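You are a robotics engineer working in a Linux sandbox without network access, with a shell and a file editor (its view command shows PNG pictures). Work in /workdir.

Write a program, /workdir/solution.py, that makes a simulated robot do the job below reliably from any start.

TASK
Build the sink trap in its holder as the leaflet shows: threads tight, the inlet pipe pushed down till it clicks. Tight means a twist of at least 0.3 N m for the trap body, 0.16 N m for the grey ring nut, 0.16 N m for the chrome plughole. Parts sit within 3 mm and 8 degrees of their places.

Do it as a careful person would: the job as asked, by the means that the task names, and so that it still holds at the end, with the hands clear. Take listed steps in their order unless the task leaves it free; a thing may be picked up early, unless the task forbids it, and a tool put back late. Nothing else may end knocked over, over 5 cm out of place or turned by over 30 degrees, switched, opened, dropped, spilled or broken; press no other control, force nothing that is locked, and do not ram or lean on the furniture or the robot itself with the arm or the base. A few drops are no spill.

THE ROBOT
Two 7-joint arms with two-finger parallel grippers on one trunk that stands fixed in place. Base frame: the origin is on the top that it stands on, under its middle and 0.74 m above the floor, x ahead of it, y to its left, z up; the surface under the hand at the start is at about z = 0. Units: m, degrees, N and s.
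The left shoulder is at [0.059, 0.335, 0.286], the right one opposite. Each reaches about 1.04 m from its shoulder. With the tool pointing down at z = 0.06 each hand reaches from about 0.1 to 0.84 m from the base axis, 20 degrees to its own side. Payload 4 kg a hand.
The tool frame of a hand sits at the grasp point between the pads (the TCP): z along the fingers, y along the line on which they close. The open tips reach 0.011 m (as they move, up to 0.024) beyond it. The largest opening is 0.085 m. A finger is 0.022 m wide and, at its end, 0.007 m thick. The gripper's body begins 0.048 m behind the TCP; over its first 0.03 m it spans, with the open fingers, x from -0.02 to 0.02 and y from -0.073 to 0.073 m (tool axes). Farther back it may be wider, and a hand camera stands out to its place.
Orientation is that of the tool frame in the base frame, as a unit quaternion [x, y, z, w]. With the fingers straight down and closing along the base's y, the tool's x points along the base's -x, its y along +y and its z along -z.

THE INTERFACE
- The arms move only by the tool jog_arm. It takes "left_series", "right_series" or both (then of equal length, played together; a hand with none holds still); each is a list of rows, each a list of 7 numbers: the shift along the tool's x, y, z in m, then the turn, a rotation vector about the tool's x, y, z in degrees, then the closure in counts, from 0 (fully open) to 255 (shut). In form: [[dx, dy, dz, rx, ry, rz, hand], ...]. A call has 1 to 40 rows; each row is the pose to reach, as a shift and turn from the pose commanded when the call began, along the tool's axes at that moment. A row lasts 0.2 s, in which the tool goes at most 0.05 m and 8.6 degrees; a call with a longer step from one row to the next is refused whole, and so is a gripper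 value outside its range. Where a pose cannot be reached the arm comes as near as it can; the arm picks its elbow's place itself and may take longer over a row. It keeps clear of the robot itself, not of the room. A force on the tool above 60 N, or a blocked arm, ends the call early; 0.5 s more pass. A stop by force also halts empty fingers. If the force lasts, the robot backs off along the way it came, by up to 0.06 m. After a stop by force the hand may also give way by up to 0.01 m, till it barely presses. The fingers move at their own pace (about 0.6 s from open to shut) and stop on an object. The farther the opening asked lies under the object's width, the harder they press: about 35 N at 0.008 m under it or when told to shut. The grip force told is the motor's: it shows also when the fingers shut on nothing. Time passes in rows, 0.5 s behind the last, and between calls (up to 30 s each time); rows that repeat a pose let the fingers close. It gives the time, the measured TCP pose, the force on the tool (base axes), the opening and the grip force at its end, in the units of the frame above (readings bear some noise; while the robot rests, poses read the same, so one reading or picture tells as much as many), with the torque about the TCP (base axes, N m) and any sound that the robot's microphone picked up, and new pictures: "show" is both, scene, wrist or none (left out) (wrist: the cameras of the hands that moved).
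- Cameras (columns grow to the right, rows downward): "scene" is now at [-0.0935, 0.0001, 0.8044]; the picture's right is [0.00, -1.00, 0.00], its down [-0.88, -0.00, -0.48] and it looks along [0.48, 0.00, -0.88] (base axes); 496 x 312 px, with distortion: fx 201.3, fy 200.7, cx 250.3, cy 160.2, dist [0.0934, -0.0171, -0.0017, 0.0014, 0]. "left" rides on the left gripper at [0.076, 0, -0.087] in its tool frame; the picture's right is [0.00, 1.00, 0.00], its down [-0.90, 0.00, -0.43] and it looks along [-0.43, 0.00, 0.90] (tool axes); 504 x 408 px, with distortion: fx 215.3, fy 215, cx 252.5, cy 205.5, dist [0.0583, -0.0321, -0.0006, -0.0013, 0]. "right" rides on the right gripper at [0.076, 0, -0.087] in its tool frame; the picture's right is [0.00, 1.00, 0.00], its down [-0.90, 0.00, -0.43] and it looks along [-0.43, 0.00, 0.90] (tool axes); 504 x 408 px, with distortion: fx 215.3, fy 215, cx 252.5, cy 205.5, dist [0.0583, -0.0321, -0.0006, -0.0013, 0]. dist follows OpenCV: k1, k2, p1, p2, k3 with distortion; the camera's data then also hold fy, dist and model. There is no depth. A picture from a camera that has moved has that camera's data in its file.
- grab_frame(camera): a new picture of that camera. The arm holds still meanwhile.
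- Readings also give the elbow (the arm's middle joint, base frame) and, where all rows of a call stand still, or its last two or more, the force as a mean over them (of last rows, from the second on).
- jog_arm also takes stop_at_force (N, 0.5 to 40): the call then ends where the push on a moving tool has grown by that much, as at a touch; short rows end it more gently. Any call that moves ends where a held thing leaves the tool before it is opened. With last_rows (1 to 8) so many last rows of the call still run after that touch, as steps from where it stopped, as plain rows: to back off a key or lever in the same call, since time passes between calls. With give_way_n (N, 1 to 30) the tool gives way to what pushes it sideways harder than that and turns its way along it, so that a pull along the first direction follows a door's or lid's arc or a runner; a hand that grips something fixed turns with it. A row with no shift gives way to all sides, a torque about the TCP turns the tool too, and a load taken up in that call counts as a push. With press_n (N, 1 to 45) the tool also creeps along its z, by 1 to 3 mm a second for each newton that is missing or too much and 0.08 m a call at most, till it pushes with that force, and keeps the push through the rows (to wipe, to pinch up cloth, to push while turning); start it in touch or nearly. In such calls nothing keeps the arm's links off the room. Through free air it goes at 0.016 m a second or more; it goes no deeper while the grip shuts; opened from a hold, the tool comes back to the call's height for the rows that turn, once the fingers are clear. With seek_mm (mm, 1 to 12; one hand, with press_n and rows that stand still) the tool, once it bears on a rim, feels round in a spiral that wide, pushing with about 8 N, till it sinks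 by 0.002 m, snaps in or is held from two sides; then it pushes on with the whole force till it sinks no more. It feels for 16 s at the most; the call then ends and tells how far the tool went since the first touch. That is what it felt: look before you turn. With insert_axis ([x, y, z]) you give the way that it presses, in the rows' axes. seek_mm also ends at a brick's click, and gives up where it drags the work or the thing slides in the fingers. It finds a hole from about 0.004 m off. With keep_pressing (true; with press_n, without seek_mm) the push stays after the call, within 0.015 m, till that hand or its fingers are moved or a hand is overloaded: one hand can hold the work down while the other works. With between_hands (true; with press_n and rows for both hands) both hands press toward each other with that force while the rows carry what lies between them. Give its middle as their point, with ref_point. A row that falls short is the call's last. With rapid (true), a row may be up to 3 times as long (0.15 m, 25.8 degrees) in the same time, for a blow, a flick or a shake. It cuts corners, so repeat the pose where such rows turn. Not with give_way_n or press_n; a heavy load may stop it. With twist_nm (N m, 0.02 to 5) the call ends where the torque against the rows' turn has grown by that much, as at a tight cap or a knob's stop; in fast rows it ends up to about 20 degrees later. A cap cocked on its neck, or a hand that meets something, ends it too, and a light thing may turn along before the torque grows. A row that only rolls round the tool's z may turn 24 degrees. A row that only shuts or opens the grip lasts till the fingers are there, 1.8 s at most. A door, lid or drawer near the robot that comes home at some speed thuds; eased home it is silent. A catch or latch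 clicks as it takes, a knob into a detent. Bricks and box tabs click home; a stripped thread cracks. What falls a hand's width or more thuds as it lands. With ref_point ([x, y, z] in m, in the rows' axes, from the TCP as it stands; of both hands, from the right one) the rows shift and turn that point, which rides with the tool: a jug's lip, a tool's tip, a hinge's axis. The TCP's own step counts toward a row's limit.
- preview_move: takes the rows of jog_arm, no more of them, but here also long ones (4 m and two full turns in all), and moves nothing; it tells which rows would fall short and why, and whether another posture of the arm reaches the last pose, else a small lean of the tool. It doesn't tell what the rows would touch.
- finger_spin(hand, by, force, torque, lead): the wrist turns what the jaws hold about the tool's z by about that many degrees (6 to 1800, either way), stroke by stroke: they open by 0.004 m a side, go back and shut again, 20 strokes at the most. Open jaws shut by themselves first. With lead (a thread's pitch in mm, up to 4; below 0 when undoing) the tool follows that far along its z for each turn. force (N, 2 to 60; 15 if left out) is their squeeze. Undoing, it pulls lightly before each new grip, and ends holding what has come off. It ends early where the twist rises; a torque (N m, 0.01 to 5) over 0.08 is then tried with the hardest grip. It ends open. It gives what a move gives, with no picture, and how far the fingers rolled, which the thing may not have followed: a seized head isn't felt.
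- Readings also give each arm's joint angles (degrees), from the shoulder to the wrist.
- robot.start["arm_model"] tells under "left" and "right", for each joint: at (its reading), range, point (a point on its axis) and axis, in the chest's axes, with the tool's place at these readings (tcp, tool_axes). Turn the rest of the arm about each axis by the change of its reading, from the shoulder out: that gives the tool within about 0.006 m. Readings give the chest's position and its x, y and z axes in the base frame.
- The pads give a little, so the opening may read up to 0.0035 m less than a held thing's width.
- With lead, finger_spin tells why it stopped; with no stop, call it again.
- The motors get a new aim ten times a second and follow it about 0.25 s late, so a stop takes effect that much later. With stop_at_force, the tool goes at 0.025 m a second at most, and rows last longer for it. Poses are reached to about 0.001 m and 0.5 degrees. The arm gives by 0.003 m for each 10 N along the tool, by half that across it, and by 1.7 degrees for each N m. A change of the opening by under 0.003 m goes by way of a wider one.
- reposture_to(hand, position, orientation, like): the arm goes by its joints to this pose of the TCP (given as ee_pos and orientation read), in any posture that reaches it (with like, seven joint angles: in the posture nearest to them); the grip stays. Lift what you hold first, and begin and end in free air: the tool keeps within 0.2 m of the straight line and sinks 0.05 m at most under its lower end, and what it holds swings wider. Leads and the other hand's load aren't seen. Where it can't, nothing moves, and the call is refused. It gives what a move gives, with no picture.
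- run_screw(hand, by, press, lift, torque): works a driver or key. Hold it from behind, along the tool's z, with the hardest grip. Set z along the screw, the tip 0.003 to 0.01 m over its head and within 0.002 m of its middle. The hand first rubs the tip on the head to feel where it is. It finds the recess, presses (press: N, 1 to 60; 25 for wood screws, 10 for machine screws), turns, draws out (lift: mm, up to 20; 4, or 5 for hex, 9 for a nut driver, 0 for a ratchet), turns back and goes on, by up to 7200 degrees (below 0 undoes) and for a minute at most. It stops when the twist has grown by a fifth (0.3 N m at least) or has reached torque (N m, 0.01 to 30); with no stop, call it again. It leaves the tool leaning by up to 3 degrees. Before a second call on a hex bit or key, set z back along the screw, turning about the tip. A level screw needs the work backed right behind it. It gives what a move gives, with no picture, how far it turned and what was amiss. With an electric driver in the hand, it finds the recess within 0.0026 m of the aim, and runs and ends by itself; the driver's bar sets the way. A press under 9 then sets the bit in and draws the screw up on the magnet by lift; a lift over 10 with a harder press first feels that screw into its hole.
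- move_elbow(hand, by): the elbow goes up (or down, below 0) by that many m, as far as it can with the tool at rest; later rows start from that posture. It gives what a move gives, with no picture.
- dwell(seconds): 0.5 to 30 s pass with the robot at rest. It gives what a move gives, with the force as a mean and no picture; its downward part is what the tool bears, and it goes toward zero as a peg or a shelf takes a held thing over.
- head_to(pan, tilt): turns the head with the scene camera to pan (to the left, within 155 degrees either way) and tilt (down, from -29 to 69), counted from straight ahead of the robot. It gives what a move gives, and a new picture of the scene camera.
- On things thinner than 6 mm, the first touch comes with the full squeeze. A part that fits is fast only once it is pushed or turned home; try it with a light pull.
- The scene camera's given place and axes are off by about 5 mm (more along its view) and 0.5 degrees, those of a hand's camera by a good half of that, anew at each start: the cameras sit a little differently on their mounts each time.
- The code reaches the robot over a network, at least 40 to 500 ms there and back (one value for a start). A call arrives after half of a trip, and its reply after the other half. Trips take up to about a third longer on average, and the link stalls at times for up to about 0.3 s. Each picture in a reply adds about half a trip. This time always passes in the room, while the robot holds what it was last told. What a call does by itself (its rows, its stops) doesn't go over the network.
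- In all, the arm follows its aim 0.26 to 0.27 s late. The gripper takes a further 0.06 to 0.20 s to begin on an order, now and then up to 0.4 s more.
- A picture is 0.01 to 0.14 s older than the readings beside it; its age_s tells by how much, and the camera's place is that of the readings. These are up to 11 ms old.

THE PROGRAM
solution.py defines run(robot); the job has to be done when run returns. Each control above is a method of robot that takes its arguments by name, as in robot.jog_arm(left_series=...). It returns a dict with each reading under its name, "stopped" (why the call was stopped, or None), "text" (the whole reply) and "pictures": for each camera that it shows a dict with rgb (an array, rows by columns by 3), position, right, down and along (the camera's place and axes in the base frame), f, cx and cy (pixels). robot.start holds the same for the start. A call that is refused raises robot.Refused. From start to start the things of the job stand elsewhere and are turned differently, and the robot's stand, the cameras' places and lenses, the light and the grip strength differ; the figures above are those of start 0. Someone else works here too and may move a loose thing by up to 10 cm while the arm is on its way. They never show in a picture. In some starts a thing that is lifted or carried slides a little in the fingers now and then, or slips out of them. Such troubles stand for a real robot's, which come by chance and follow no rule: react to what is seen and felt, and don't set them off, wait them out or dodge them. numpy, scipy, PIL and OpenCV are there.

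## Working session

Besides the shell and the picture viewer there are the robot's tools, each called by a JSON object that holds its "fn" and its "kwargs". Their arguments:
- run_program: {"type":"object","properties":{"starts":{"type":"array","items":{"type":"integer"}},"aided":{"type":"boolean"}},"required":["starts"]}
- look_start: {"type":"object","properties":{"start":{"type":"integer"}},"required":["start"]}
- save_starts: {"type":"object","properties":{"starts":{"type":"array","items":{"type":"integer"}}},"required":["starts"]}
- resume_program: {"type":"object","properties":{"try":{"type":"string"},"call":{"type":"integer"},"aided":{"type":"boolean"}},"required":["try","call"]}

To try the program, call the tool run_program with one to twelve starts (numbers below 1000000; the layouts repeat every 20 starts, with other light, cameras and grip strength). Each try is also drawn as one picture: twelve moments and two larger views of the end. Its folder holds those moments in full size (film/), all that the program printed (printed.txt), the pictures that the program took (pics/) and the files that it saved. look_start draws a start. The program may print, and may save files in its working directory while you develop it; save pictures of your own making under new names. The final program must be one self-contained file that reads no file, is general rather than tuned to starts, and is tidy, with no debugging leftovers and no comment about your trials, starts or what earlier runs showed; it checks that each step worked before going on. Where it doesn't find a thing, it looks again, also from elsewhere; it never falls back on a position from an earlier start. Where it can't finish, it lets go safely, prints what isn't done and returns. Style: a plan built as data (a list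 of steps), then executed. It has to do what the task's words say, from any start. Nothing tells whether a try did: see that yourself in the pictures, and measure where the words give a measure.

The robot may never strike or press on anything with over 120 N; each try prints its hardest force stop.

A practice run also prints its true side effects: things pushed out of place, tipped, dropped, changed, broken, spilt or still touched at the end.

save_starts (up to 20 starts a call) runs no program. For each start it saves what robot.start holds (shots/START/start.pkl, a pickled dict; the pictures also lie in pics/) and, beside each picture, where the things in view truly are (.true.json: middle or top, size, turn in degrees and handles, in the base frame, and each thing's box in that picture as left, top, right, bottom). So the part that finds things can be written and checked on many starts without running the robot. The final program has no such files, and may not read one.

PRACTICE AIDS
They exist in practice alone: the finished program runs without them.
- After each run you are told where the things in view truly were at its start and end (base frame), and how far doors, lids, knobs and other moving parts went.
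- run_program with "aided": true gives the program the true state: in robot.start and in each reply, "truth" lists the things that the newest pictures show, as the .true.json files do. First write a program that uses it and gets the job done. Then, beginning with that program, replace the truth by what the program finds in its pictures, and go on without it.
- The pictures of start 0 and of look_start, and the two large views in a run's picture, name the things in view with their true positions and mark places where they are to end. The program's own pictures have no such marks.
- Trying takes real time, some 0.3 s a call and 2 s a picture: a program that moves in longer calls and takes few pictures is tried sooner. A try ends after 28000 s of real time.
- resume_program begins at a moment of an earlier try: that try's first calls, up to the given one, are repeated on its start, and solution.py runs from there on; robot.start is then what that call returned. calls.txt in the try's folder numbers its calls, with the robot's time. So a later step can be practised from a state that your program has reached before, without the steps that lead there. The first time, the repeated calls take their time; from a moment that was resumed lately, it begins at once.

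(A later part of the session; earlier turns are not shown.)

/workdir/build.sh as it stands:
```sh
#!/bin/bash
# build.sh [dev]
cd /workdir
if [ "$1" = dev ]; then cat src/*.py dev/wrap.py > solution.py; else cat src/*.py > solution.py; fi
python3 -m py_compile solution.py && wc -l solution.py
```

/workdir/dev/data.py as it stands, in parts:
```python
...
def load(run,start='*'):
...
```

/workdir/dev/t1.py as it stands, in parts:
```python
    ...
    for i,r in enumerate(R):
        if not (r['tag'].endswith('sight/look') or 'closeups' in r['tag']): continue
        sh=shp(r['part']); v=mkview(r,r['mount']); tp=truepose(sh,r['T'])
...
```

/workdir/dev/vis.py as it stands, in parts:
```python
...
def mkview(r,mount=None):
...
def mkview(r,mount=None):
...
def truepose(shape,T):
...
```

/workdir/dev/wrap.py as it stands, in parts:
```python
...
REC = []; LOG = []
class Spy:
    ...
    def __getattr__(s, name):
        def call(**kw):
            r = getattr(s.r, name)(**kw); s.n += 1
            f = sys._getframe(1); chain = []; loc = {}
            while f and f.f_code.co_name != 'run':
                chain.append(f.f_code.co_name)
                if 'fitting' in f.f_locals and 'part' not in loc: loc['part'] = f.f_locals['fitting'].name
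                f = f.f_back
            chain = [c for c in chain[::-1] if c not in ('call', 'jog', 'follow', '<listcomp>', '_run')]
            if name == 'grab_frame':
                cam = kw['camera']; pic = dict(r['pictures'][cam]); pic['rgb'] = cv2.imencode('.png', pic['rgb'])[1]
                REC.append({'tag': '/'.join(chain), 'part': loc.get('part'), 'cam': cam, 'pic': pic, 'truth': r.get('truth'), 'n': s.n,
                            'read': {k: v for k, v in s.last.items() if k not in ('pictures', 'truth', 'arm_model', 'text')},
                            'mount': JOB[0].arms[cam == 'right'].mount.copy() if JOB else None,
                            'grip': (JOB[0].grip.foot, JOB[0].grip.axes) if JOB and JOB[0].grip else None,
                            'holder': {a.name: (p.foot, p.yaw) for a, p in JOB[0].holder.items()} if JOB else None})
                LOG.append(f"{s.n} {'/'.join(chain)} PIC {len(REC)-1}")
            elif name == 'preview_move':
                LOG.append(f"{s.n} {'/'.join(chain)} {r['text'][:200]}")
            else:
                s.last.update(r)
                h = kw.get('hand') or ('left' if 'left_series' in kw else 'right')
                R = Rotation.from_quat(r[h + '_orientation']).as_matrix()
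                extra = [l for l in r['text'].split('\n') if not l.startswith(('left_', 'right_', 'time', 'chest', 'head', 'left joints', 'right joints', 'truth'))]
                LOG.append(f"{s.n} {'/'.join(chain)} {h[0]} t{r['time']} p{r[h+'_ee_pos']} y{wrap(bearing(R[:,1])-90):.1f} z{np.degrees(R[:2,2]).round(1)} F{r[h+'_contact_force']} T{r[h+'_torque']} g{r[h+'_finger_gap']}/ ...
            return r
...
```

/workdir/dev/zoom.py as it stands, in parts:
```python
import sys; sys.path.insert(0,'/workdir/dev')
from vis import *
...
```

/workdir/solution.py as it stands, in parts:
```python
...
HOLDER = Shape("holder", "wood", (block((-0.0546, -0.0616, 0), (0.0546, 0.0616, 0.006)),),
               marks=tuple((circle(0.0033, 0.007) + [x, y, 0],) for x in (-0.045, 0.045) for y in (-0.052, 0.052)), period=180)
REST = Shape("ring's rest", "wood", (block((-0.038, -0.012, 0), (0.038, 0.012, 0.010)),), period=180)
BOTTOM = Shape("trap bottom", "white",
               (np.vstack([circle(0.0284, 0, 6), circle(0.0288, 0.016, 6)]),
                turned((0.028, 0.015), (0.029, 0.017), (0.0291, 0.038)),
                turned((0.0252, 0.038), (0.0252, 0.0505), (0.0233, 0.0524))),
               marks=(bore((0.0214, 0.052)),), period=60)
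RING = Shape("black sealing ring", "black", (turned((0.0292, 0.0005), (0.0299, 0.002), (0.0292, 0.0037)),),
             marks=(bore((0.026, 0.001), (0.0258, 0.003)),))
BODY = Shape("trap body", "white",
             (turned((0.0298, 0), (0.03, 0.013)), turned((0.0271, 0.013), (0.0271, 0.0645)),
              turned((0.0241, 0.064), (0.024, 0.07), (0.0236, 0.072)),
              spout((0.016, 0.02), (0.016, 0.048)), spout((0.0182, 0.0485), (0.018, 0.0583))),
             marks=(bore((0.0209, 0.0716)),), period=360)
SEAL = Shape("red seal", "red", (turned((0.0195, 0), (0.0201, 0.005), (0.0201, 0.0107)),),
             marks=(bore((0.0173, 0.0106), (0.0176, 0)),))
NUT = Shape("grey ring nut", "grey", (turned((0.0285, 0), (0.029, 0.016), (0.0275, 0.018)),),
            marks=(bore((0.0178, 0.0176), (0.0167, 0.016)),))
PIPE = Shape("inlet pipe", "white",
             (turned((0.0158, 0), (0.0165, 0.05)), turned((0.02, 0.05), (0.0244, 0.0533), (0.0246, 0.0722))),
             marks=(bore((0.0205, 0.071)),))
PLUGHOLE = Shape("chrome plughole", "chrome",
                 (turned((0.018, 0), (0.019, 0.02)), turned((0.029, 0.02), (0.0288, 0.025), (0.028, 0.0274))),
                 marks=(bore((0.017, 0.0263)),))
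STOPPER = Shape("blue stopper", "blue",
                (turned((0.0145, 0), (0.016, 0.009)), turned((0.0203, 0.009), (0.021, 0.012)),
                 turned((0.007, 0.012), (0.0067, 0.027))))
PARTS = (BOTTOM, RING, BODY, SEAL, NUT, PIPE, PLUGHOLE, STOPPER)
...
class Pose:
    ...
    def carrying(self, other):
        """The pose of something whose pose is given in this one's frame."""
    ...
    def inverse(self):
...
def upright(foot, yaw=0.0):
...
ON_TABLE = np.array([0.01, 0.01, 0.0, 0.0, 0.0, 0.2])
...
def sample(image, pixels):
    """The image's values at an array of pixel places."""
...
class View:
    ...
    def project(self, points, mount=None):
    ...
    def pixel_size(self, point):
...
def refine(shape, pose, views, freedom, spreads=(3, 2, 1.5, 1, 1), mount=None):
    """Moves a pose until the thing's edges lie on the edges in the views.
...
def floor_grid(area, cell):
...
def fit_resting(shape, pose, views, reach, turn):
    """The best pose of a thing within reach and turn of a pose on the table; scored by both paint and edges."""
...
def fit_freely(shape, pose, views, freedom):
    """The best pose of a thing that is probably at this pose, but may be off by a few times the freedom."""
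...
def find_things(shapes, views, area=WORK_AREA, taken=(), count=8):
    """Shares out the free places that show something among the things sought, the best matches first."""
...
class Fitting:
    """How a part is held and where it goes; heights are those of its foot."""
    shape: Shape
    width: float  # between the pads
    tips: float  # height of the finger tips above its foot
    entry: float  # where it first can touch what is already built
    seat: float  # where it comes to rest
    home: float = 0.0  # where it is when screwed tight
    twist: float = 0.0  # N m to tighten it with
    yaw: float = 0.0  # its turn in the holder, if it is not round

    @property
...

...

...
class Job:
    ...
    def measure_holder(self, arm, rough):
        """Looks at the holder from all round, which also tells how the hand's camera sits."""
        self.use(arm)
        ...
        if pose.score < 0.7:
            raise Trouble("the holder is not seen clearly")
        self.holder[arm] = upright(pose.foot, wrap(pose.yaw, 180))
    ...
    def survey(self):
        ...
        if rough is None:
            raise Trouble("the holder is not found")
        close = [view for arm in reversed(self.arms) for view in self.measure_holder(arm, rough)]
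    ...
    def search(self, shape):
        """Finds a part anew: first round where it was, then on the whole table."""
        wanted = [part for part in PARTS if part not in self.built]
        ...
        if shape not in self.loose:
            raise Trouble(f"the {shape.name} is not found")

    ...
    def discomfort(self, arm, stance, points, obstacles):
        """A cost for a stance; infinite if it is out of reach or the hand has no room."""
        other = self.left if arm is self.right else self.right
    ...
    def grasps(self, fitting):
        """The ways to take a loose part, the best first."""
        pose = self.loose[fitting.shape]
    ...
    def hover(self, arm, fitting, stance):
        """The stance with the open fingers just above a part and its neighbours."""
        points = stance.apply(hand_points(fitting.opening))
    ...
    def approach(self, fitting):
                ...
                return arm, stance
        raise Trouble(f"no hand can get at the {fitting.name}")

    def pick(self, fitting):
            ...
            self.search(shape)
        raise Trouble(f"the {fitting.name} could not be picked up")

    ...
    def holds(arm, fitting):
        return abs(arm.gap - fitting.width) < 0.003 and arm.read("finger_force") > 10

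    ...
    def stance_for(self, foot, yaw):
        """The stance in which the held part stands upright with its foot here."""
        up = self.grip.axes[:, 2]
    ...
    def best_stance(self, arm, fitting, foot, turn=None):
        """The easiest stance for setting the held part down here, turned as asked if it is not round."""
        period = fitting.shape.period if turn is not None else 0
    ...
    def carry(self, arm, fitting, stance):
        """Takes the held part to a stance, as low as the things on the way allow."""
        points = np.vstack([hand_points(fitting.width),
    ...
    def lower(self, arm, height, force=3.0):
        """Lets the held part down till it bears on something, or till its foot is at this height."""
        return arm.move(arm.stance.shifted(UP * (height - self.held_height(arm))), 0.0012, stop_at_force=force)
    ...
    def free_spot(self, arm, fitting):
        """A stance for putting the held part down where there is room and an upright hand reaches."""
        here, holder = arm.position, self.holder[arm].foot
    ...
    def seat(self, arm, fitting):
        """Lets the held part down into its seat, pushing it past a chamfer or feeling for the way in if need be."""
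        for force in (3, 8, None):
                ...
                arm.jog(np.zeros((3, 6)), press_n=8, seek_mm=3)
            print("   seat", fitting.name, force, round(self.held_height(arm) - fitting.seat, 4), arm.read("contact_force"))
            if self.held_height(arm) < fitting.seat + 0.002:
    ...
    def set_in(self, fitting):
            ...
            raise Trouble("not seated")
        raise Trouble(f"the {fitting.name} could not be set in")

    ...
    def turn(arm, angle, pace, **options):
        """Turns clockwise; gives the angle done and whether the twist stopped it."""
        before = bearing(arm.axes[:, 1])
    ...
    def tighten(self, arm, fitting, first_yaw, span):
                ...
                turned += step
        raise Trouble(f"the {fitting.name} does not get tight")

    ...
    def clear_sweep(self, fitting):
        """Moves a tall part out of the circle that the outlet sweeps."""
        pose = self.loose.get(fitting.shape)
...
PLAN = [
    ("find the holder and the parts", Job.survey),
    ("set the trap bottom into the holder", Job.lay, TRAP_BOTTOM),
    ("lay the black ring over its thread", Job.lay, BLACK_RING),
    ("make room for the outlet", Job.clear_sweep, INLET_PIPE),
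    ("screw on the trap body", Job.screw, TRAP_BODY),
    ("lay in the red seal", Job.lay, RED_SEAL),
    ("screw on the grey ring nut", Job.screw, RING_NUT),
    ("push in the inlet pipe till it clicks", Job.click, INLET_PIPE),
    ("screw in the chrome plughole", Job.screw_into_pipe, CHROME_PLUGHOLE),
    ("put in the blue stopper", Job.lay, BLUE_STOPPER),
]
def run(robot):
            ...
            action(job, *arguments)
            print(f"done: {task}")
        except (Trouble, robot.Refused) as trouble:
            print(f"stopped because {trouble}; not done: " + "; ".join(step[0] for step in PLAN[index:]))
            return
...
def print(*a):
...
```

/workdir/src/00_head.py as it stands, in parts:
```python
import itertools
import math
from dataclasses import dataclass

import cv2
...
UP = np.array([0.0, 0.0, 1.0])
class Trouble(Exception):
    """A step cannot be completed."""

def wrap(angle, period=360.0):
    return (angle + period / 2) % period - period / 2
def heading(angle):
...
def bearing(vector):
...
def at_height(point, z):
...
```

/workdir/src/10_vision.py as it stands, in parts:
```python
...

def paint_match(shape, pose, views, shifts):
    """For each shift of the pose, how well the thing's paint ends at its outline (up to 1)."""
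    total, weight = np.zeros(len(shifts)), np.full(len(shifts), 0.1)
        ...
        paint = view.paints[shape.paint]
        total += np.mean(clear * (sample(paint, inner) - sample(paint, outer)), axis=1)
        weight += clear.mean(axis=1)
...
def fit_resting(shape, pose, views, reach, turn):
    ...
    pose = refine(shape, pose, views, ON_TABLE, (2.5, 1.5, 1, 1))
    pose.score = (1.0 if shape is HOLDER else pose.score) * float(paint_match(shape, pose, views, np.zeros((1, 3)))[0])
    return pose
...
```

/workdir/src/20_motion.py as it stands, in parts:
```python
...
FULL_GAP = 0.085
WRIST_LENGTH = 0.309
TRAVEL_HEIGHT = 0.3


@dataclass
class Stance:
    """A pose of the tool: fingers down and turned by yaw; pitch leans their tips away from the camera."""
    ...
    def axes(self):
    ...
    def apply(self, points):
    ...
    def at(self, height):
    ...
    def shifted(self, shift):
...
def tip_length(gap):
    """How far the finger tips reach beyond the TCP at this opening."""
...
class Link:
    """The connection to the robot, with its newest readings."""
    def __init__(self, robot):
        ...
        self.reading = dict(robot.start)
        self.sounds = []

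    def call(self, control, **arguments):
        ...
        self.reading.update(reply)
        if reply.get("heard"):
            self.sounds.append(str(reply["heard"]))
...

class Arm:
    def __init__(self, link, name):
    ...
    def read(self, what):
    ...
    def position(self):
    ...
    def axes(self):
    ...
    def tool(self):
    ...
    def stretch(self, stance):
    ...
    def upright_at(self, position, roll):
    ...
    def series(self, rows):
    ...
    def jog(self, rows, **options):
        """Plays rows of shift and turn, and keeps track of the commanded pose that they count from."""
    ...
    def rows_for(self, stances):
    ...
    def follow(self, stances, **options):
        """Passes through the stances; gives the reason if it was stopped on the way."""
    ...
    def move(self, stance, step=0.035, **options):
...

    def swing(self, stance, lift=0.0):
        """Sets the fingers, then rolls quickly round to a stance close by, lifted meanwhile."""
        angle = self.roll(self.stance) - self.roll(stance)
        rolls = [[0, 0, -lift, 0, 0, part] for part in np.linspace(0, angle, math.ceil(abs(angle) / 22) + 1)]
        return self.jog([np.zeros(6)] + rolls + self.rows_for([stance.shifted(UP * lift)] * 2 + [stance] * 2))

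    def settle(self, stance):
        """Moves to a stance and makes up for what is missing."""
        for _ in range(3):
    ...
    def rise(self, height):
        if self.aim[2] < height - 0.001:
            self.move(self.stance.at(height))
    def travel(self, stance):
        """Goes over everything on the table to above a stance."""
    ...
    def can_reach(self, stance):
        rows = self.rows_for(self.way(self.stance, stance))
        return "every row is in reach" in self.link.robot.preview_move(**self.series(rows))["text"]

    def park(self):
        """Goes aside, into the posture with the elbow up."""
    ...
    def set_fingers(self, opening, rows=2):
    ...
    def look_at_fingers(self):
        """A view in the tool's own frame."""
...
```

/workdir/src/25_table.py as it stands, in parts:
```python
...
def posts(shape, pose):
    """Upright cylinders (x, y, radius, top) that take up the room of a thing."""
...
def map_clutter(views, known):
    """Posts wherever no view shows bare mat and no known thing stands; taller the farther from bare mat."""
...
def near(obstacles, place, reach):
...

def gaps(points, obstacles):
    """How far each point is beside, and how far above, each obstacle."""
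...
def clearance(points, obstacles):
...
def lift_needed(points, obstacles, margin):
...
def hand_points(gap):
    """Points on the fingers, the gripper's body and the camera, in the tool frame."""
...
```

```bash
cd /workdir; python3 - <<'E'
p='src/20_motion.py'; s=open(p).read()
i=s.index("    def swing("); j=s.index("    def settle(")
s=s[:i]+'''    def swing(self, stance, lift=0.0):
        """Sets the fingers, rolls round a little higher up, and comes down to a stance close by."""
        angle = self.roll(self.stance) - self.roll(stance)
        rolls = [[0, 0, -lift, 0, 0, part] for part in np.linspace(0, angle, math.ceil(abs(angle) / ROLL_STEP) + 1)]
        descent = self.way(Stance(self.aim + UP * lift, stance.yaw), stance, 0.012)
        return self.jog([np.zeros(6)] + rolls + self.rows_for(descent + [stance]))

'''+s[j:]
s=s.replace("TRAVEL_HEIGHT = 0.3\n","TRAVEL_HEIGHT = 0.3\nROLL_STEP = 12.5  # degrees a row; faster rolls make the elbow swing out\n")
s=s.replace('''        self.sounds = []
''','''        self.latched = False  # whether a catch was last heard to take
''')
i=s.index('        if reply.get("heard"):'); j=s.index("class Arm:")
s=s[:i]+'''        for sound in re.findall("snap|click|pop", str(reply.get("heard"))):
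            self.latched = sound != "pop"
        return reply


'''+s[j:]
s=s.replace('''"every row is in reach" in self.link.robot.preview_move(**self.series(rows))["text"]''','''"every row is in reach" in self.link.robot.preview_move(**self.series(rows))["text"]''')
s=s.replace('''        if self.aim[2] < height - 0.001:''','''        if self.aim[2] < height - 0.004:''')
open(p,'w').write(s)
p='src/00_head.py'; s=open(p).read()
s=s.replace("import math\n","import math\nimport re\n")
s=s.replace('''def wrap(''','''class Astray(Trouble):
    """A part is not where it was thought to be."""

    def __init__(self, shape):
        super().__init__(f"the {shape.name} has gone astray")
        self.shape = shape


def wrap(''',1)
open(p,'w').write(s)
E
cat > src/30_job.py <<'E'


# ---------------------------------------------------------------- the job


@dataclass(frozen=True, eq=False)
class Fitting:
    """How a part is held and where it goes; heights are those of its foot."""
    shape: Shape
    width: float  # between the pads
    tips: float  # height of the finger tips above its foot
    entry: float  # where it first can touch what is already built
    seat: float  # where it comes to rest
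    home: float = 0.0  # where it is when screwed tight
    twist: float = 0.0  # N m to tighten it with
    yaw: float = 0.0  # its turn when it is set in, if it is not round

    @property
    def name(self):
        return self.shape.name

    @property
    def opening(self):
        return self.width + 0.02


TRAP_BOTTOM = Fitting(BOTTOM, 0.058, 0.028, 0.020, 0.006)
BLACK_RING = Fitting(RING, 0.0597, -0.001, 0.058, 0.044)
# The body is tight a little short of three turns, which brings its outlet round to the right.
TRAP_BODY = Fitting(BODY, 0.054, 0.056, 0.058, 0.055, home=0.049, twist=0.48, yaw=-95)
RED_SEAL = Fitting(SEAL, 0.0404, 0.006, 0.121, 0.117)
RING_NUT = Fitting(NUT, 0.0568, 0.003, 0.128, 0.1193, home=0.114, twist=0.3)
INLET_PIPE = Fitting(PIPE, 0.0487, 0.058, 0.132, 0.0865)
CHROME_PLUGHOLE = Fitting(PLUGHOLE, 0.058, 0.018, 0.159, 0.150, home=0.1435, twist=0.28)
BLUE_STOPPER = Fitting(STOPPER, 0.014, 0.019, 0.171, 0.162)

THREAD_TURN = 1080.0
STROKE = 206.0
CUP_HEIGHT = 0.1465
SQUEEZE = 0.01
IN_HAND = np.array([0.002, 0.0003, 0.002, 0.003, 0.04, 0.05])
IN_HOLDER = np.array([0.002, 0.002, 0.002, 0.04, 0.04, 0.1])


class Job:
    def __init__(self, robot):
        self.link = Link(robot)
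        self.left, self.right = self.arms = Arm(self.link, "left"), Arm(self.link, "right")
        self.worker = self.left
        self.holder = {}  # its pose as each arm sees it
        self.loose = {}  # poses of the parts on the table
        self.built = {}  # poses in the holder's frame
        self.fixed = np.zeros((0, 4))  # posts for everything else
        self.held = None
        self.grip = None  # the held part's pose in the tool frame

    def use(self, arm):
        for other in self.arms:
            if other is not arm:
                other.park()
        self.worker = arm
        return arm

    def axis(self, arm):
        return self.holder[arm].foot

    def obstacles(self, without=None):
        holder = self.holder[self.left]
        things = {**self.loose, **{shape: holder.carrying(pose) for shape, pose in self.built.items()}}
        return np.vstack([self.fixed] + [posts(shape, pose) for shape, pose in things.items() if shape is not without])

    # ------------------------------------------------------------ looking

    def overview(self, places=((0.32, 0.33), (0.40, 0.12), (0.20, 0.10))):
        views = []
        for arm in self.arms:
            self.use(arm).opening = FULL_GAP
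            for x, y in places:
                arm.travel(Stance(np.array([x, y * arm.side, 0.32]), 90 * arm.side))
                views.append(arm.look())
        return views

    def second_overview(self):
        return self.overview(((0.45, 0.3), (0.3, 0.2), (0.32, 0.0)))

    def measure_holder(self, arm, rough):
        """Looks at the holder from all round, which also tells how the hand's camera sits."""
        self.use(arm)
        views = []
        for roll, height, back in ((-100, 0.2, 0.05), (-100, 0.12, 0.02), (0, 0.12, 0.02),
                                   (0, 0.2, 0.0), (100, 0.2, 0.05), (100, 0.12, 0.02)):
            stance = arm.upright_at(at_height(rough.foot, height), roll)
            stance = stance.shifted(back * heading(stance.yaw))
            if not views:
                arm.travel(stance)
            arm.move(stance)
            views.append(arm.look())
        pose = refine(HOLDER, rough, views, ON_TABLE, (8, 5, 3, 2, 1.5, 1, 1), arm.mount)
        print("   holder", arm.name, pose.foot.round(4), round(pose.yaw, 1), round(pose.score, 2))
        if pose.score < 0.6:
            raise Trouble("the holder is not seen clearly")
        self.holder[arm] = upright(pose.foot, wrap(pose.yaw, 180))
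        return views

    def survey(self):
        for arm in self.arms:
            arm.park()
        views = self.overview()
        rough = find_things([HOLDER], views, count=3) or find_things([HOLDER], self.second_overview(), count=3)
        if not rough:
            raise Trouble("the holder is not found")
        close = [view for arm in reversed(self.arms) for view in self.measure_holder(arm, rough[HOLDER])]
        self.loose = find_things(PARTS, views, taken=[self.axis(self.left)])
        print("   loose", [(shape.name[-6:], round(pose.score, 2)) for shape, pose in self.loose.items()])
        self.fixed = posts(HOLDER, self.holder[self.left])
        if RING in self.loose and self.loose[RING].foot[2] > 0.005:
            rest = fit_resting(REST, upright(at_height(self.loose[RING].foot, 0)), views + close, 0.002, 90)
            self.fixed = np.vstack([self.fixed, posts(REST, rest)])
        self.fixed = np.vstack([self.fixed, map_clutter(views + close, self.obstacles())])

    def look_round(self, place):
        """Views of a place from two sides."""
        spans = {arm: np.linalg.norm((place - arm.shoulder)[:2]) for arm in self.arms}
        arm = self.use(min(self.arms, key=lambda each: abs(spans[each] - 0.42) - 0.1 * (each is self.worker)))
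        above = arm.shoulder + np.clip(spans[arm], 0.28, 0.6) * heading(bearing(place - arm.shoulder))
        arm.rise(TRAVEL_HEIGHT)
        arm.opening = FULL_GAP
        views = []
        for roll in (-70, 70):
            arm.travel(arm.upright_at(at_height(above, TRAVEL_HEIGHT), roll))
            views.append(arm.look())
        return views

    def search(self, shape):
        """Finds a part anew: first round where it was, then on the whole table."""
        last = self.loose.pop(shape, None)
        holder = [self.axis(self.left)]
        if last:
            self.loose.update(find_things([shape], self.look_round(last.foot), last.foot[:2] + [[-0.15], [0.15]],
                                          holder + [pose.foot for pose in self.loose.values()], 4))
        for look in (self.overview, self.second_overview):
            if shape not in self.loose:
                self.loose.update(find_things([part for part in PARTS if part not in self.built], look(), taken=holder))
        if shape not in self.loose:
            raise Trouble(f"the {shape.name} is not found")
        print("   search", shape.name, last and last.foot.round(3), self.loose[shape].foot.round(3), round(self.loose[shape].score, 2))

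    def in_plain_view(self, shape, view):
        pose = self.loose[shape]
        top = pose.apply(UP * shape.pivot)
        taller = self.obstacles(shape)
        taller = taller[taller[:, 3] > top[2] + 0.005]
        return (np.linalg.norm((view.origin - top)[:2]) < view.origin[2] - top[2]
                and sample(view.clear, view.project(pose.apply(np.vstack(shape.pieces)))).min() > 0.99
                and clearance(np.linspace(top, view.origin, 40), taller) > shape.radius)

    def watch(self, view, shapes):
        """Checks that those of these loose parts that should show in a view are still there."""
        for shape in shapes:
            if self.in_plain_view(shape, view) and fit_resting(shape, self.loose[shape], [view], 0.008, 0).score < 0.15:
                raise Astray(shape)

    def sight(self, arm, shape):
        """Notes exactly where the loose part under a hand is, and gives the view."""
        view = arm.look()
        pose = fit_resting(shape, self.loose[shape], [view], 0.007, min(shape.period / 2, 30))
        if pose.score < 0.25:
            raise Astray(shape)
        self.loose[shape] = pose
        return view

    def inspect(self, arm, fitting, height):
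        """The pose, in the holder's frame, of a part that should be on top at this height; None if it is not seen."""
        holder, shape = self.holder[arm], fitting.shape
        above = at_height(holder.foot, max(height + shape.height + 0.045, 0.11))
        sense = math.copysign(1, arm.roll(arm.stance))
        arm.rise(above[2])
        arm.opening = FULL_GAP
        for rolls in ((50, -50), (-100, 0)):
            arm.move(arm.upright_at(above, rolls[0] * sense))
            views = [arm.look()]
            arm.swing(arm.upright_at(above, rolls[1] * sense))
            views.append(arm.look())
            pose = holder.inverse().carrying(
                fit_freely(shape, holder.carrying(upright(UP * height, fitting.yaw)), views, IN_HOLDER))
            print("   seen", fitting.name, ((pose.foot - UP * height) * 1000).round(1), round(pose.tilt, 1), round(pose.yaw, 1), round(pose.score, 2))
            if pose.score > 0.6:
                return pose
        return None

    @staticmethod
    def in_place(shape, pose, height):
        return np.linalg.norm(pose.apply(UP * shape.pivot) - UP * (height + shape.pivot)) < 0.003 and pose.tilt < 6

    # ------------------------------------------------------------ picking up

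    def discomfort(self, arm, stance, points, obstacles):
        """A cost for a stance; infinite if it is out of reach or the hand has no room."""
        other = self.left if arm is self.right else self.right
        roll = abs(arm.roll(stance))
        if (roll > 130 or arm.stretch(stance) < 0.255 or arm.stretch(stance.at(TRAVEL_HEIGHT)) > 0.72
                or np.linalg.norm((stance.wrist - other.shoulder)[:2]) < 0.18):
            return math.inf
        room = clearance(stance.apply(points), obstacles)
        if room < 0.001:
            return math.inf
        return (3 * max(0.0, 1 - room / 0.02) ** 2 + (roll / 110) ** 4 + 2 * abs(arm.stretch(stance) - 0.42)
                + (stance.pitch > 5) * (2 + stance.pitch / 30))

    def grasp(self, fitting, yaw, pitch):
        tips = self.loose[fitting.shape].apply(UP * fitting.tips)
        stance = Stance(at_height(tips, max(tips[2], 0.0008 + 0.011 * math.sin(math.radians(pitch)))), yaw, pitch)
        return stance.shifted(-tip_length(fitting.width) * stance.axes[:, 2])

    def grasps(self, fitting):
        """The ways to take a loose part, the best first."""
        pose = self.loose[fitting.shape]
        obstacles = around(self.obstacles(fitting.shape), pose.foot)
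        points = np.vstack([hand_points(fitting.opening), hand_points(fitting.width)])
        ways = []
        for arm, pitch, yaw in itertools.product(self.arms, (0, 15, 30), range(0, 360, 10)):
            stance = self.grasp(fitting, yaw, pitch)
            cost = self.discomfort(arm, stance, points, obstacles)
            if fitting is TRAP_BODY:
                placed = Stance(self.axis(arm), yaw - pose.yaw + self.holder[arm].yaw + fitting.yaw)
                cost += (arm.roll(placed) / 100) ** 6 + 2 * math.sin(math.radians(yaw - pose.yaw)) ** 2
            if cost < math.inf:
                ways.append((cost + 0.15 * (arm is not self.worker), arm, stance))
        return [way[1:] for way in sorted(ways, key=lambda way: way[0])]

    def hover(self, fitting, stance):
        """The stance with the open fingers just above a part and its neighbours."""
        points = stance.apply(hand_points(fitting.opening))
        top = self.loose[fitting.shape].apply(np.vstack(fitting.shape.pieces))[:, 2].max()
        lift = max(top + 0.025 - points[:, 2].min(), lift_needed(points, self.obstacles(), 0.015))
        return stance.shifted(UP * lift)

    def approach(self, fitting):
        """Brings a hand high above a loose part; gives the arm and the stance it will grasp in."""
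        for arm, stance in self.grasps(fitting)[:12]:
            self.use(arm).travel(stance)
            if arm.can_reach(stance):
                return arm, stance
        raise Trouble(f"no hand can get at the {fitting.name}")

    def take(self, fitting, neighbours):
        shape = fitting.shape
        arm, stance = self.approach(fitting)
        self.watch(arm.look(), neighbours)
        arm.opening = fitting.opening
        arm.move(self.hover(fitting, stance))
        self.watch(self.sight(arm, shape), neighbours)
        stance = self.grasp(fitting, stance.yaw, stance.pitch)
        arm.settle(stance.at(arm.aim[2]))
        if arm.move(stance, 0.005, stop_at_force=3):
            raise Astray(shape)
        self.watch(self.sight(arm, shape), neighbours)
        arm.settle(self.grasp(fitting, stance.yaw, stance.pitch))
        arm.set_fingers(fitting.width - SQUEEZE, 3)
        if not self.holds(arm, fitting):
            arm.set_fingers(fitting.opening)
            raise Astray(shape)
        pose = refine(shape, self.loose.pop(shape), [arm.look()], np.array([0.001, 0.001, 0, 0, 0, 0.05]), (2, 1.5, 1, 1))
        self.held, self.grip = fitting, arm.tool.inverse().carrying(pose)
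        return arm

    def pick(self, fitting):
        """Takes hold of a loose part, looking for whatever has been moved, and gives the arm that has it."""
        found = {fitting.shape}
        for _ in range(8):
            if fitting.shape not in self.loose:
                self.search(fitting.shape)
            try:
                return self.take(fitting, [shape for shape in self.loose if shape not in found])
            except Astray as astray:
                self.search(astray.shape)
                found.add(astray.shape)
        raise Trouble(f"the {fitting.name} could not be picked up")

    @staticmethod
    def holds(arm, fitting):
        return abs(arm.gap - fitting.width) < 0.003 and arm.read("finger_force") > 10

    def check_hold(self, arm):
        if not self.holds(arm, self.held):
            raise Astray(self.held.shape)

    def check_grip(self, arm):
        """Looks whether the held part has slid in the fingers, and notes how it sits; tells whether it is seen."""
        shape, view = self.held.shape, arm.look_at_fingers()
        seen = fit_freely(shape, self.grip, [view], IN_HAND)
        tops = np.array([pose.apply(UP * shape.pivot) for pose in (self.grip, seen)])
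        turn = Rotation.from_matrix(self.grip.axes.T @ seen.axes).as_rotvec(degrees=True)
        across = np.linalg.norm(np.diff(view.project(tops), axis=0)) * view.pixel_size(tops[0])
        slid = across > 0.0011 or np.linalg.norm(tops[1] - tops[0]) > 0.0026 or np.linalg.norm(turn[:2]) > 2.5
        print("   inhand", shape.name, ((tops[1] - tops[0]) * 1000).round(1), turn.round(1), round(seen.score, 2), "SLID" * int(slid))
        if seen.score > 0.5:
            self.grip = seen if slid else self.grip.carrying(upright(np.zeros(3), turn[2]))
        return seen.score > 0.5

    # ------------------------------------------------------------ carrying and setting down

    def stance_for(self, foot, yaw):
        """The stance in which the held part stands upright with its foot here."""
        up = self.grip.axes[:, 2]
        stance = Stance(foot, yaw, math.degrees(math.atan2(-up[0], -up[2])))
        return stance.shifted(-stance.axes @ self.grip.foot)

    def best_stance(self, arm, foot, turn=None):
        """The easiest stance for setting the held part down here, turned as asked if it is not round."""
        period = self.held.shape.period if turn is not None else 0
        held_yaw = bearing(self.stance_for(foot, 0).axes @ self.grip.axes[:, 0])
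        yaws = np.arange(0, 360, period or 10) + (turn - held_yaw if period else 0)
        obstacles = around(self.obstacles(), foot)
        points = hand_points(self.held.width + 0.014)
        costs = [(self.discomfort(arm, stance, points, obstacles), stance)
                 for stance in (self.stance_for(foot, yaw) for yaw in yaws)]
        cost, stance = min(costs, key=lambda entry: entry[0])
        return stance if cost < math.inf else None

    def carry(self, arm, stance):
        """Takes the held part to a stance, as low as the things on the way allow."""
        points = np.vstack([hand_points(self.held.width), self.grip.apply(np.vstack(self.held.shape.pieces)[::3])])
        start = arm.stance.shifted(UP * 0.02)
        floor = min(start.position[2], stance.position[2])
        marks = [start] + arm.way(start.at(floor), stance.at(floor), 0.015)
        obstacles = self.obstacles()
        heights = np.array([mark.position[2] + lift_needed(mark.apply(points), near(obstacles, mark.position, 0.16), 0.015)
                            for mark in marks])
        heights[-1] = max(heights[-1], stance.position[2])
        steps = np.abs(np.arange(len(marks))[:, None] - np.arange(len(marks)))
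        heights = np.max(heights - 0.02 * np.maximum(steps - 1, 0), axis=1)
        route = arm.way(arm.stance, start.at(heights[0]), 0.015)
        route += [mark.at(height) for mark, height in zip(marks[1:], heights[1:])]
        stopped = arm.follow(route + arm.way(route[-1], stance, 0.015) + [stance])
        self.check_hold(arm)
        if stopped:
            raise Astray(self.held.shape) if "left the tool" in stopped else Trouble(f"the {arm.name} arm was stopped")

    def held_height(self, arm):
        return arm.tool.apply(self.grip.foot)[2]

    def lower(self, arm, height, force=3.0):
        """Lets the held part down till it bears on something, or till its foot is at this height."""
        arm.move(arm.stance.shifted(UP * (height - self.held_height(arm))), 0.0012, stop_at_force=force)
        self.check_hold(arm)

    def release(self, arm):
        """Opens the fingers, and notes the part as lying under them."""
        pose = arm.tool.carrying(self.grip)
        self.loose[self.held.shape] = upright(at_height(pose.foot, 0), pose.yaw)
        arm.set_fingers(self.held.width + 0.014)
        self.held = self.grip = None

    def free_spot(self, arm):
        """A stance for putting the held part down where there is room and an upright hand reaches."""
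        spots = floor_grid(np.array([[0.16, -0.42], [0.5, 0.32]]), 0.02).reshape(-1, 3)
        room = gaps(spots, self.obstacles())[0].min(axis=1)
        spans = np.array([np.linalg.norm((spots - each.shoulder)[:, :2], axis=1) for each in self.arms])
        handy = (spans.min(axis=0) > 0.29) & (np.linalg.norm(spots - self.axis(arm), axis=1) > 0.12)
        costs = np.linalg.norm((spots - arm.position)[:, :2], axis=1) + 10 * np.maximum(0.075 - room, 0)
        for spot in spots[handy][costs[handy].argsort()][:40]:
            stance = self.best_stance(arm, spot)
            if stance:
                return stance
        raise Trouble(f"there is no room to put the {self.held.name} down")

    def put_aside(self, arm):
        print("   aside", self.held.name)
        with contextlib.suppress(Astray):
            self.carry(arm, self.free_spot(arm).shifted(UP * 0.02))
            self.lower(arm, -0.004)
        self.release(arm)

    def seat(self, arm):
        """Lets the held part down into its seat, pushing it past a chamfer or feeling for the way in if need be."""
        seat = self.held.seat
        wiggle = [[0, 0, 0, 0, 0, angle] for angle in (0, 2, 4, 6, 8, 6, 4, 2, 0, -2, -4, -6, -8, -4, 0)]
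        ways = [lambda: self.lower(arm, seat - 0.004, 3),
                lambda: self.lower(arm, seat - 0.004, 8),
                lambda: arm.jog(wiggle, press_n=6, twist_nm=0.2),
                lambda: arm.jog(np.zeros((3, 6)), press_n=8, seek_mm=3)]
        for way in ways:
            way()
            self.check_hold(arm)
            print("   seat", self.held.name, ways.index(way), round(1000 * (self.held_height(arm) - seat), 1))
            if self.held_height(arm) < seat + 0.002:
                return True
        return False

    def stance_over_seat(self, arm, gap):
        """The stance with the held part this far above where it goes in; None if it needs another grip."""
        stance = self.best_stance(arm, at_height(self.axis(arm), self.held.seat), self.holder[arm].yaw + self.held.yaw)
        if stance is None or abs(stance.pitch) > 8:
            return None
        return stance.shifted(UP * (self.held.entry + gap - self.held.seat))

    def offer(self, arm):
        """Takes the held part to its seat; tells whether it went in."""
        for _ in range(2):
            stance = self.stance_over_seat(arm, 0.014)
            if stance is None:
                break
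            self.carry(arm, stance)
            stance = self.check_grip(arm) and self.stance_over_seat(arm, 0.004)
            if not stance:
                break
            arm.settle(stance)
            if self.seat(arm):
                return True
        return False

    def set_in(self, fitting):
        """Gets a part to rest in its seat and lets go of it; gives the arm that did it."""
        shape = fitting.shape
        for _ in range(8):
            arm = self.pick(fitting)
            try:
                felt = self.offer(arm)
                if not felt:
                    self.put_aside(arm)
                    continue
            except Astray:
                print("   dropped", fitting.name)
                felt = False
            self.release(arm)
            by_holder = np.linalg.norm((arm.position - self.axis(arm))[:2]) < 0.06
            pose = self.inspect(arm, fitting, fitting.seat) if by_holder else None
            if felt if pose is None else (self.in_place(shape, pose, fitting.seat)
                                          and (shape is not BODY or abs(wrap(pose.yaw - fitting.yaw)) < 4)):
                del self.loose[shape]
                self.built[shape] = upright(UP * fitting.seat, fitting.yaw)
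                return arm
            if pose is None:
                self.search(shape)
            else:
                self.loose[shape] = self.holder[arm].carrying(pose)
        raise Trouble(f"the {fitting.name} could not be set in")

    # ------------------------------------------------------------ threads and the catch

    def regrip(self, arm, fitting, height, roll):
        """Opens, turns back and takes hold again of a part whose foot is at this height."""
        arm.opening = fitting.width + 0.014
        arm.swing(arm.upright_at(at_height(self.axis(arm), height + fitting.tips + tip_length(fitting.width)), roll), 0.008)
        arm.set_fingers(fitting.width - SQUEEZE)
        if not self.holds(arm, fitting):
            raise Trouble(f"the {fitting.name} is not where it was set in")

    @staticmethod
    def turn(arm, angle, pace, **options):
        """Turns clockwise; gives the angle done and whether the twist stopped it."""
        before = bearing(arm.axes[:, 1])
        rows = [[0, 0, 0, 0, 0, part] for part in np.linspace(0, angle, math.ceil(angle / pace) + 1)[1:]]
        stopped = arm.jog(rows, **options)
        return wrap(before - bearing(arm.axes[:, 1]) - angle / 2) + angle / 2, stopped

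    def tighten(self, arm, fitting):
        """Turns slowly till the twist rises, then in small steps; tells whether the full twist was reached."""
        room = arm.roll(arm.stance) + 60
        if room > 0:
            self.turn(arm, min(room, 100), 2.5, twist_nm=0.12)
        while arm.roll(arm.stance) > -STROKE / 2:
            twist = arm.read("torque")[2]
            print("   twist", round(arm.roll(arm.stance), 1), twist)
            if twist > fitting.twist:
                return True
            step = 4.0 if twist < fitting.twist - 0.15 else 2.0
            arm.jog([[0, 0, 0, 0, 0, step / 2]] + [[0, 0, 0, 0, 0, step]] * 2)
        return False

    def drive(self, arm, fitting):
        """Screws a seated part on, stroke by stroke, till it is tight."""
        turned = 0.0
        for _ in range(12):
            self.regrip(arm, fitting, np.interp(turned, (0, THREAD_TURN), (fitting.seat, fitting.home)), STROKE / 2)
            free, stopped = min(STROKE, THREAD_TURN - 50 - turned), True
            if free > 10:
                angle, stopped = self.turn(arm, free, ROLL_STEP, press_n=5, twist_nm=0.2)
                turned += angle
                print("   stroke", round(turned), arm.position, arm.read("contact_force"), arm.read("torque"), stopped)
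            if stopped and self.tighten(arm, fitting):
                arm.set_fingers(fitting.width + 0.014)
                return
        raise Trouble(f"the {fitting.name} does not get tight")

    def latch(self, arm, fitting, height):
        """Pushes down on the top part, ever harder, until the inlet pipe has clicked."""
        if self.link.latched:
            return
        self.regrip(arm, fitting, height, arm.roll(arm.stance))
        for force in (5, 8, 12, 16, 20):
            if not self.link.latched:
                arm.jog(np.zeros((4, 6)), press_n=force)
        arm.set_fingers(fitting.width + 0.014)
        if not self.link.latched:
            raise Trouble("the inlet pipe does not click")

    def hold_pipe(self):
        """The left hand takes the pipe's cup from the side; gives the stance it came from."""
        arm = self.use(self.left)
        cup = at_height(self.axis(arm), CUP_HEIGHT)
        for yaw in range(-90, -140, -5):
            stance, waiting = (Stance(cup - short * heading(yaw), yaw, 89) for short in (0.007, 0.085))
            if min(np.linalg.norm((each.wrist - arm.shoulder)[:2]) for each in (stance, waiting)) > 0.265:
                break
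        arm.rise(TRAVEL_HEIGHT)
        arm.opening = 0.07
        arm.travel(Stance(waiting.position, yaw, 65))
        arm.settle(waiting)
        stopped = arm.move(stance, 0.01, stop_at_force=6)
        if not stopped:
            arm.settle(stance)
            arm.set_fingers(INLET_PIPE.width - SQUEEZE, 3)
        if stopped or not self.holds(arm, INLET_PIPE):
            raise Trouble("the left hand cannot take hold of the pipe")
        # Turned back into the middle of the holder's play, the catch bears none of the twist.
        arm.jog([[0, 0, 0, -angle, 0, 0] for angle in (1, 2, 3)], ref_point=[0, 0, 0.007])
        return waiting

    def check_home(self, arm, fitting):
        height = fitting.home or fitting.seat
        pose = self.inspect(arm, fitting, height)
        if pose and not self.in_place(fitting.shape, pose, height):
            raise Trouble(f"the {fitting.name} is fast but not in its place")
        self.built[fitting.shape] = upright(UP * height, fitting.yaw)

    # ------------------------------------------------------------ steps

    def clear_sweep(self, fitting):
        """Moves a tall part out of the circle that the outlet sweeps."""
        pose = self.loose.get(fitting.shape)
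        if pose and np.linalg.norm(pose.foot - self.axis(self.left)) < 0.1:
            self.put_aside(self.pick(fitting))

    def screw(self, fitting):
        arm = self.set_in(fitting)
        self.drive(arm, fitting)
        self.check_home(arm, fitting)

    def click(self, fitting):
        self.link.latched = False
        arm = self.set_in(fitting)
        self.latch(arm, fitting, fitting.seat)
        self.check_home(arm, fitting)

    def screw_into_pipe(self, fitting):
        """One hand holds the pipe, whose catch would not stand the twist, while the other screws."""
        self.set_in(fitting)
        waiting = self.hold_pipe()
        self.right.travel(self.right.upright_at(self.axis(self.right), STROKE / 2))
        self.drive(self.right, fitting)
        self.left.set_fingers(0.07)
        self.left.move(waiting)
        self.use(self.left).move(Stance(at_height(waiting.position, TRAVEL_HEIGHT), waiting.yaw, 65))
        self.left.travel(self.left.upright_at(self.axis(self.left), 50))
        self.check_home(self.left, fitting)
        self.latch(self.left, fitting, fitting.home)

    def close(self, fitting):
        self.latch(self.set_in(fitting), fitting, fitting.seat)

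    def withdraw(self):
        """Puts down what is held and takes both hands away."""
        if self.held:
            self.put_aside(self.worker)
        for arm in sorted(self.arms, key=lambda each: abs(each.stance.pitch)):
            if arm.read("finger_force") > 5:
                arm.set_fingers(arm.gap + 0.02)
            arm.park()


PLAN = [
    ("find the holder and the parts", Job.survey),
    ("set the trap bottom into the holder", Job.set_in, TRAP_BOTTOM),
    ("lay the black ring over its thread", Job.set_in, BLACK_RING),
    ("make room for the outlet", Job.clear_sweep, INLET_PIPE),
    ("screw on the trap body", Job.screw, TRAP_BODY),
    ("lay in the red seal", Job.set_in, RED_SEAL),
    ("screw on the grey ring nut", Job.screw, RING_NUT),
    ("push in the inlet pipe till it clicks", Job.click, INLET_PIPE),
    ("screw in the chrome plughole", Job.screw_into_pipe, CHROME_PLUGHOLE),
    ("put in the blue stopper", Job.close, BLUE_STOPPER),
]


def run(robot):
    job = Job(robot)
    for index, (task, action, *arguments) in enumerate(PLAN):
        try:
            action(job, *arguments)
        except (Trouble, robot.Refused) as trouble:
            print(f"stopped because {trouble}; not done: " + "; ".join(step[0] for step in PLAN[index:]))
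            break
        print(f"done: {task}")
    try:
        job.withdraw()
    except (Trouble, robot.Refused) as trouble:
        print(f"the hands are not parked because {trouble}")
E
python3 - <<'E'
p='/workdir/src/25_table.py'; s=open(p).read()
s=s.replace('''def gaps(points''','''def around(obstacles, place):
    """Those that matter to a hand at a place; what stands right under it does not."""
    return near(obstacles[np.linalg.norm(obstacles[:, :2] - place[:2], axis=1) > 0.01], place, 0.15)


def gaps(points''')
open(p,'w').write(s)
p='/workdir/src/00_head.py'; s=open(p).read()
s=s.replace("import itertools\n","import contextlib\nimport itertools\n")
open(p,'w').write(s)
E
cd /workdir; ./build.sh dev; python3 -m pyflakes solution.py 2>/dev/null | head
cat > dev/t4.py <<'E'
import sys,time; sys.path.insert(0,'/workdir/dev')
from zoom import *
F=[TRAP_BOTTOM,BLACK_RING,TRAP_BODY,RED_SEAL,RING_NUT,INLET_PIPE,CHROME_PLUGHOLE,BLUE_STOPPER]
for run,s in ((29,20),(29,22)):
    R=load(run,s)
    for i,r in enumerate(R):
        if 'inspect' in r['tag'] and 'inspect' in R[i-1]['tag']:
            k=[f.name for f in F].index(r['part'])
            if k==7: continue
            f=F[k+1]; vs=[mkview(x,x['mount']) for x in (R[i-1],r)]
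            h=upright(*r['holder'][r['cam']])
            p=h.inverse().carrying(fit_freely(f.shape,h.carrying(upright(UP*f.seat,f.yaw)),vs,IN_HOLDER))
            print(s,'absent',f.name,((p.foot-UP*f.seat)*1000).round(1),round(p.tilt),round(p.score,2))
# false alarms of watch
class J(Job):
    def __init__(s): pass
for run,s in ((29,20),(29,22),(26,21),(26,30)):
    R=load(run,s); T={}; sc=[]
    for i,r in enumerate(R):
        T.update(r['T'])
        if 'sight' in r['tag'] or 'closeups' in r['tag'] or 'search' in r['tag']:
            j=J(); j.left='left'; j.holder={'left':upright(*r['holder']['left'])}; j.fixed=posts(HOLDER,j.holder['left'])
            al={sh:truepose(sh,T) for sh in PARTS if sh.name in T}
            j.loose={sh:p for sh,p in al.items() if np.linalg.norm((p.foot-j.holder['left'].foot)[:2])>0.02}
            j.built={sh:j.holder['left'].inverse().carrying(p) for sh,p in al.items() if sh not in j.loose}
            v=mkview(r,r['mount'])
            for sh in j.loose:
                if sh.name!=r['part'] and j.in_plain_view(sh,v): sc.append((round(fit_resting(sh,j.loose[sh],[v],0.008,0).score,2),i,sh.name[-5:]))
    print(run,s,len(sc),sorted(sc)[:6])
E
python3 dev/t4.py
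```

```text
1382 solution.py
20 absent black sealing ring [ 0.4 -0.2  1.6] 4 0.5
20 absent trap body [  1.9   3.9 -16. ] 3 0.15
20 absent red seal [-0.1  0.4 -2.6] 2 0.63
20 absent grey ring nut [  0.1   1.5 -19.9] 10 0.39
20 absent inlet pipe [ -4.8   5.9 -18.1] 5 0.33
20 absent chrome plughole [  0.8  -4.4 -16.7] 1 0.37
20 absent blue stopper [ 1.8  6.6 -0.6] 12 0.44
22 absent black sealing ring [-2.4  3.   3. ] 12 0.53
22 absent trap body [ 3.4 10.  12.2] 8 0.19
22 absent red seal [-0.3 -0.3 -5.8] 9 0.69
22 absent grey ring nut [  1.3  -5.2 -14.8] 9 0.44
22 absent inlet pipe [  0.4   1.3 -12.6] 9 0.32
22 absent chrome plughole [  4.5  -1.2 -17.4] 8 0.37
29 20 4 [(0.71, 49, 'ghole'), (0.72, 48, 'ghole'), (0.8, 43, 'opper'), (0.82, 42, 'opper')]
29 22 8 [(0.38, 36, 'g nut'), (0.39, 32, 'g nut'), (0.41, 33, 'g nut'), (0.41, 37, 'g nut'), (0.64, 32, ' seal'), (0.64, 33, ' seal')]
26 21 5 [(0.59, 28, 'g nut'), (0.73, 53, ' pipe'), (0.8, 28, ' ring'), (0.83, 30, ' ring'), (0.88, 45, 'opper')]
26 30 10 [(0.46, 49, 'g nut'), (0.53, 51, 'g nut'), (0.61, 41, ' ring'), (0.62, 48, 'opper'), (0.69, 44, ' ring'), (0.84, 39, 'opper')]
```

```bash
cd /workdir; python3 - <<'E'
p='src/10_vision.py'; s=open(p).read()
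s=s.replace('''def paint_match(shape, pose, views, shifts):
    """For each shift of the pose, how well the thing's paint ends at its outline (up to 1)."""''','''def paint_match(shape, pose, views, shifts=np.zeros((1, 3)), alone=True):
    """For each shift of the pose, how well the thing's paint fills its outline and, if it stands alone, ends there."""''')
s=s.replace("(sample(paint, inner) - sample(paint, outer))","(sample(paint, inner) - alone * sample(paint, outer))")
s=s.replace("float(paint_match(shape, pose, views, np.zeros((1, 3)))[0])","paint_match(shape, pose, views)[0]")
open(p,'w').write(s)
E
cat > dev/t4.py <<'E'
import sys,time; sys.path.insert(0,'/workdir/dev')
from zoom import *
F=[TRAP_BOTTOM,BLACK_RING,TRAP_BODY,RED_SEAL,RING_NUT,INLET_PIPE,CHROME_PLUGHOLE,BLUE_STOPPER]
for run,s in ((29,20),(29,22)):
    R=load(run,s)
    for i,r in enumerate(R):
        if 'inspect' in r['tag'] and 'inspect' in R[i-1]['tag']:
            k=[f.name for f in F].index(r['part']); o=[]
            for f in F[k:k+2]:
                vs=[mkview(x,x['mount']) for x in (R[i-1],r)]
                h=upright(*r['holder'][r['cam']])
                p=fit_freely(f.shape,h.carrying(upright(UP*(f.home or f.seat),f.yaw)),vs,IN_HOLDER)
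                o.append(f"{f.name[-8:]} {p.score:.2f} {paint_match(f.shape,p,vs,alone=False)[0]:.2f}")
            print(s,' | absent '.join(o))
E
python3 dev/t4.py
```

```text
20 p bottom 0.95 0.82 | absent ing ring 0.50 0.02
20 ing ring 0.74 0.56 | absent rap body 0.15 0.21
20 rap body 0.93 0.79 | absent red seal 0.63 0.00
20 red seal 0.92 0.95 | absent ring nut 0.40 0.41
20 ring nut 0.95 0.91 | absent let pipe 0.33 0.63
20 let pipe 0.83 0.83 | absent plughole 0.47 0.69
20 plughole 0.71 0.83 | absent  stopper 0.44 0.00
20  stopper 0.99 0.65
22 p bottom 0.96 0.86 | absent ing ring 0.53 0.00
22 ing ring 0.77 0.56 | absent rap body 0.17 0.23
22 rap body 0.92 0.84 | absent red seal 0.69 0.00
22 red seal 0.96 0.95 | absent ring nut 0.36 0.48
22 ring nut 0.94 0.90 | absent let pipe 0.32 0.74
22 let pipe 0.89 0.87 | absent plughole 0.45 0.64
```

```bash
cd /workdir; python3 - <<'E'
p='src/30_job.py'; s=open(p).read()
i=s.index("            pose = holder.inverse().carrying(\n"); j=s.index("        return None\n\n    @staticmethod\n    def in_place")
s=s[:i]+'''            pose = fit_freely(shape, holder.carrying(upright(UP * height, fitting.yaw)), views, IN_HOLDER)
            print("   seen", fitting.name, ((pose.foot - holder.foot - UP * height) * 1000).round(1), round(pose.tilt, 1), round(pose.yaw, 1), round(pose.score, 2))
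            if pose.score > 0.58 and paint_match(shape, pose, views, alone=False)[0] > 0.3:
                return holder.inverse().carrying(pose)
'''+s[j:]
open(p,'w').write(s)
p='dev/wrap.py'; s=open(p).read()
s=s.replace("if 'fitting' in f.f_locals and 'part' not in loc:","if f.f_locals.get('fitting') and 'part' not in loc:")
s=s.replace("""LOG.append(f"{s.n} {'/'.join(chain)} PIC {len(REC)-1}")""","""LOG.append(f"{s.n} {'/'.join(chain)} PIC {len(REC)-1}" + (f" heard: {r['heard']}" if r.get('heard') else ''))""")
open(p,'w').write(s)
E
cat > dev/sum.sh <<'E'
#!/bin/bash
# sum.sh RUN : condensed log
for d in /workdir/runs/$1_start${2:-*}; do echo "== $(basename $d)"; grep -h "^##" $d/log.txt | grep -v -E "twist|stroke|done:" | cut -c4-250 | sed -E 's/^ *//; s/black sealing //; s/trap //; s/grey ring //; s/chrome //; s/inlet //; s/blue //; s/red //; s/np.float[0-9]*//g; s/\[ +/[/g' | tr -s ' ' | paste -sd'|' ; grep -h -E "heard|left the|leaves|out of reach|blocked|above 60" $d/log.txt | sed -E 's/ t[0-9.]+ p.*J\[[^]]*\]//' | cut -c1-200; done
E
./build.sh dev
```

```text
1381 solution.py
```

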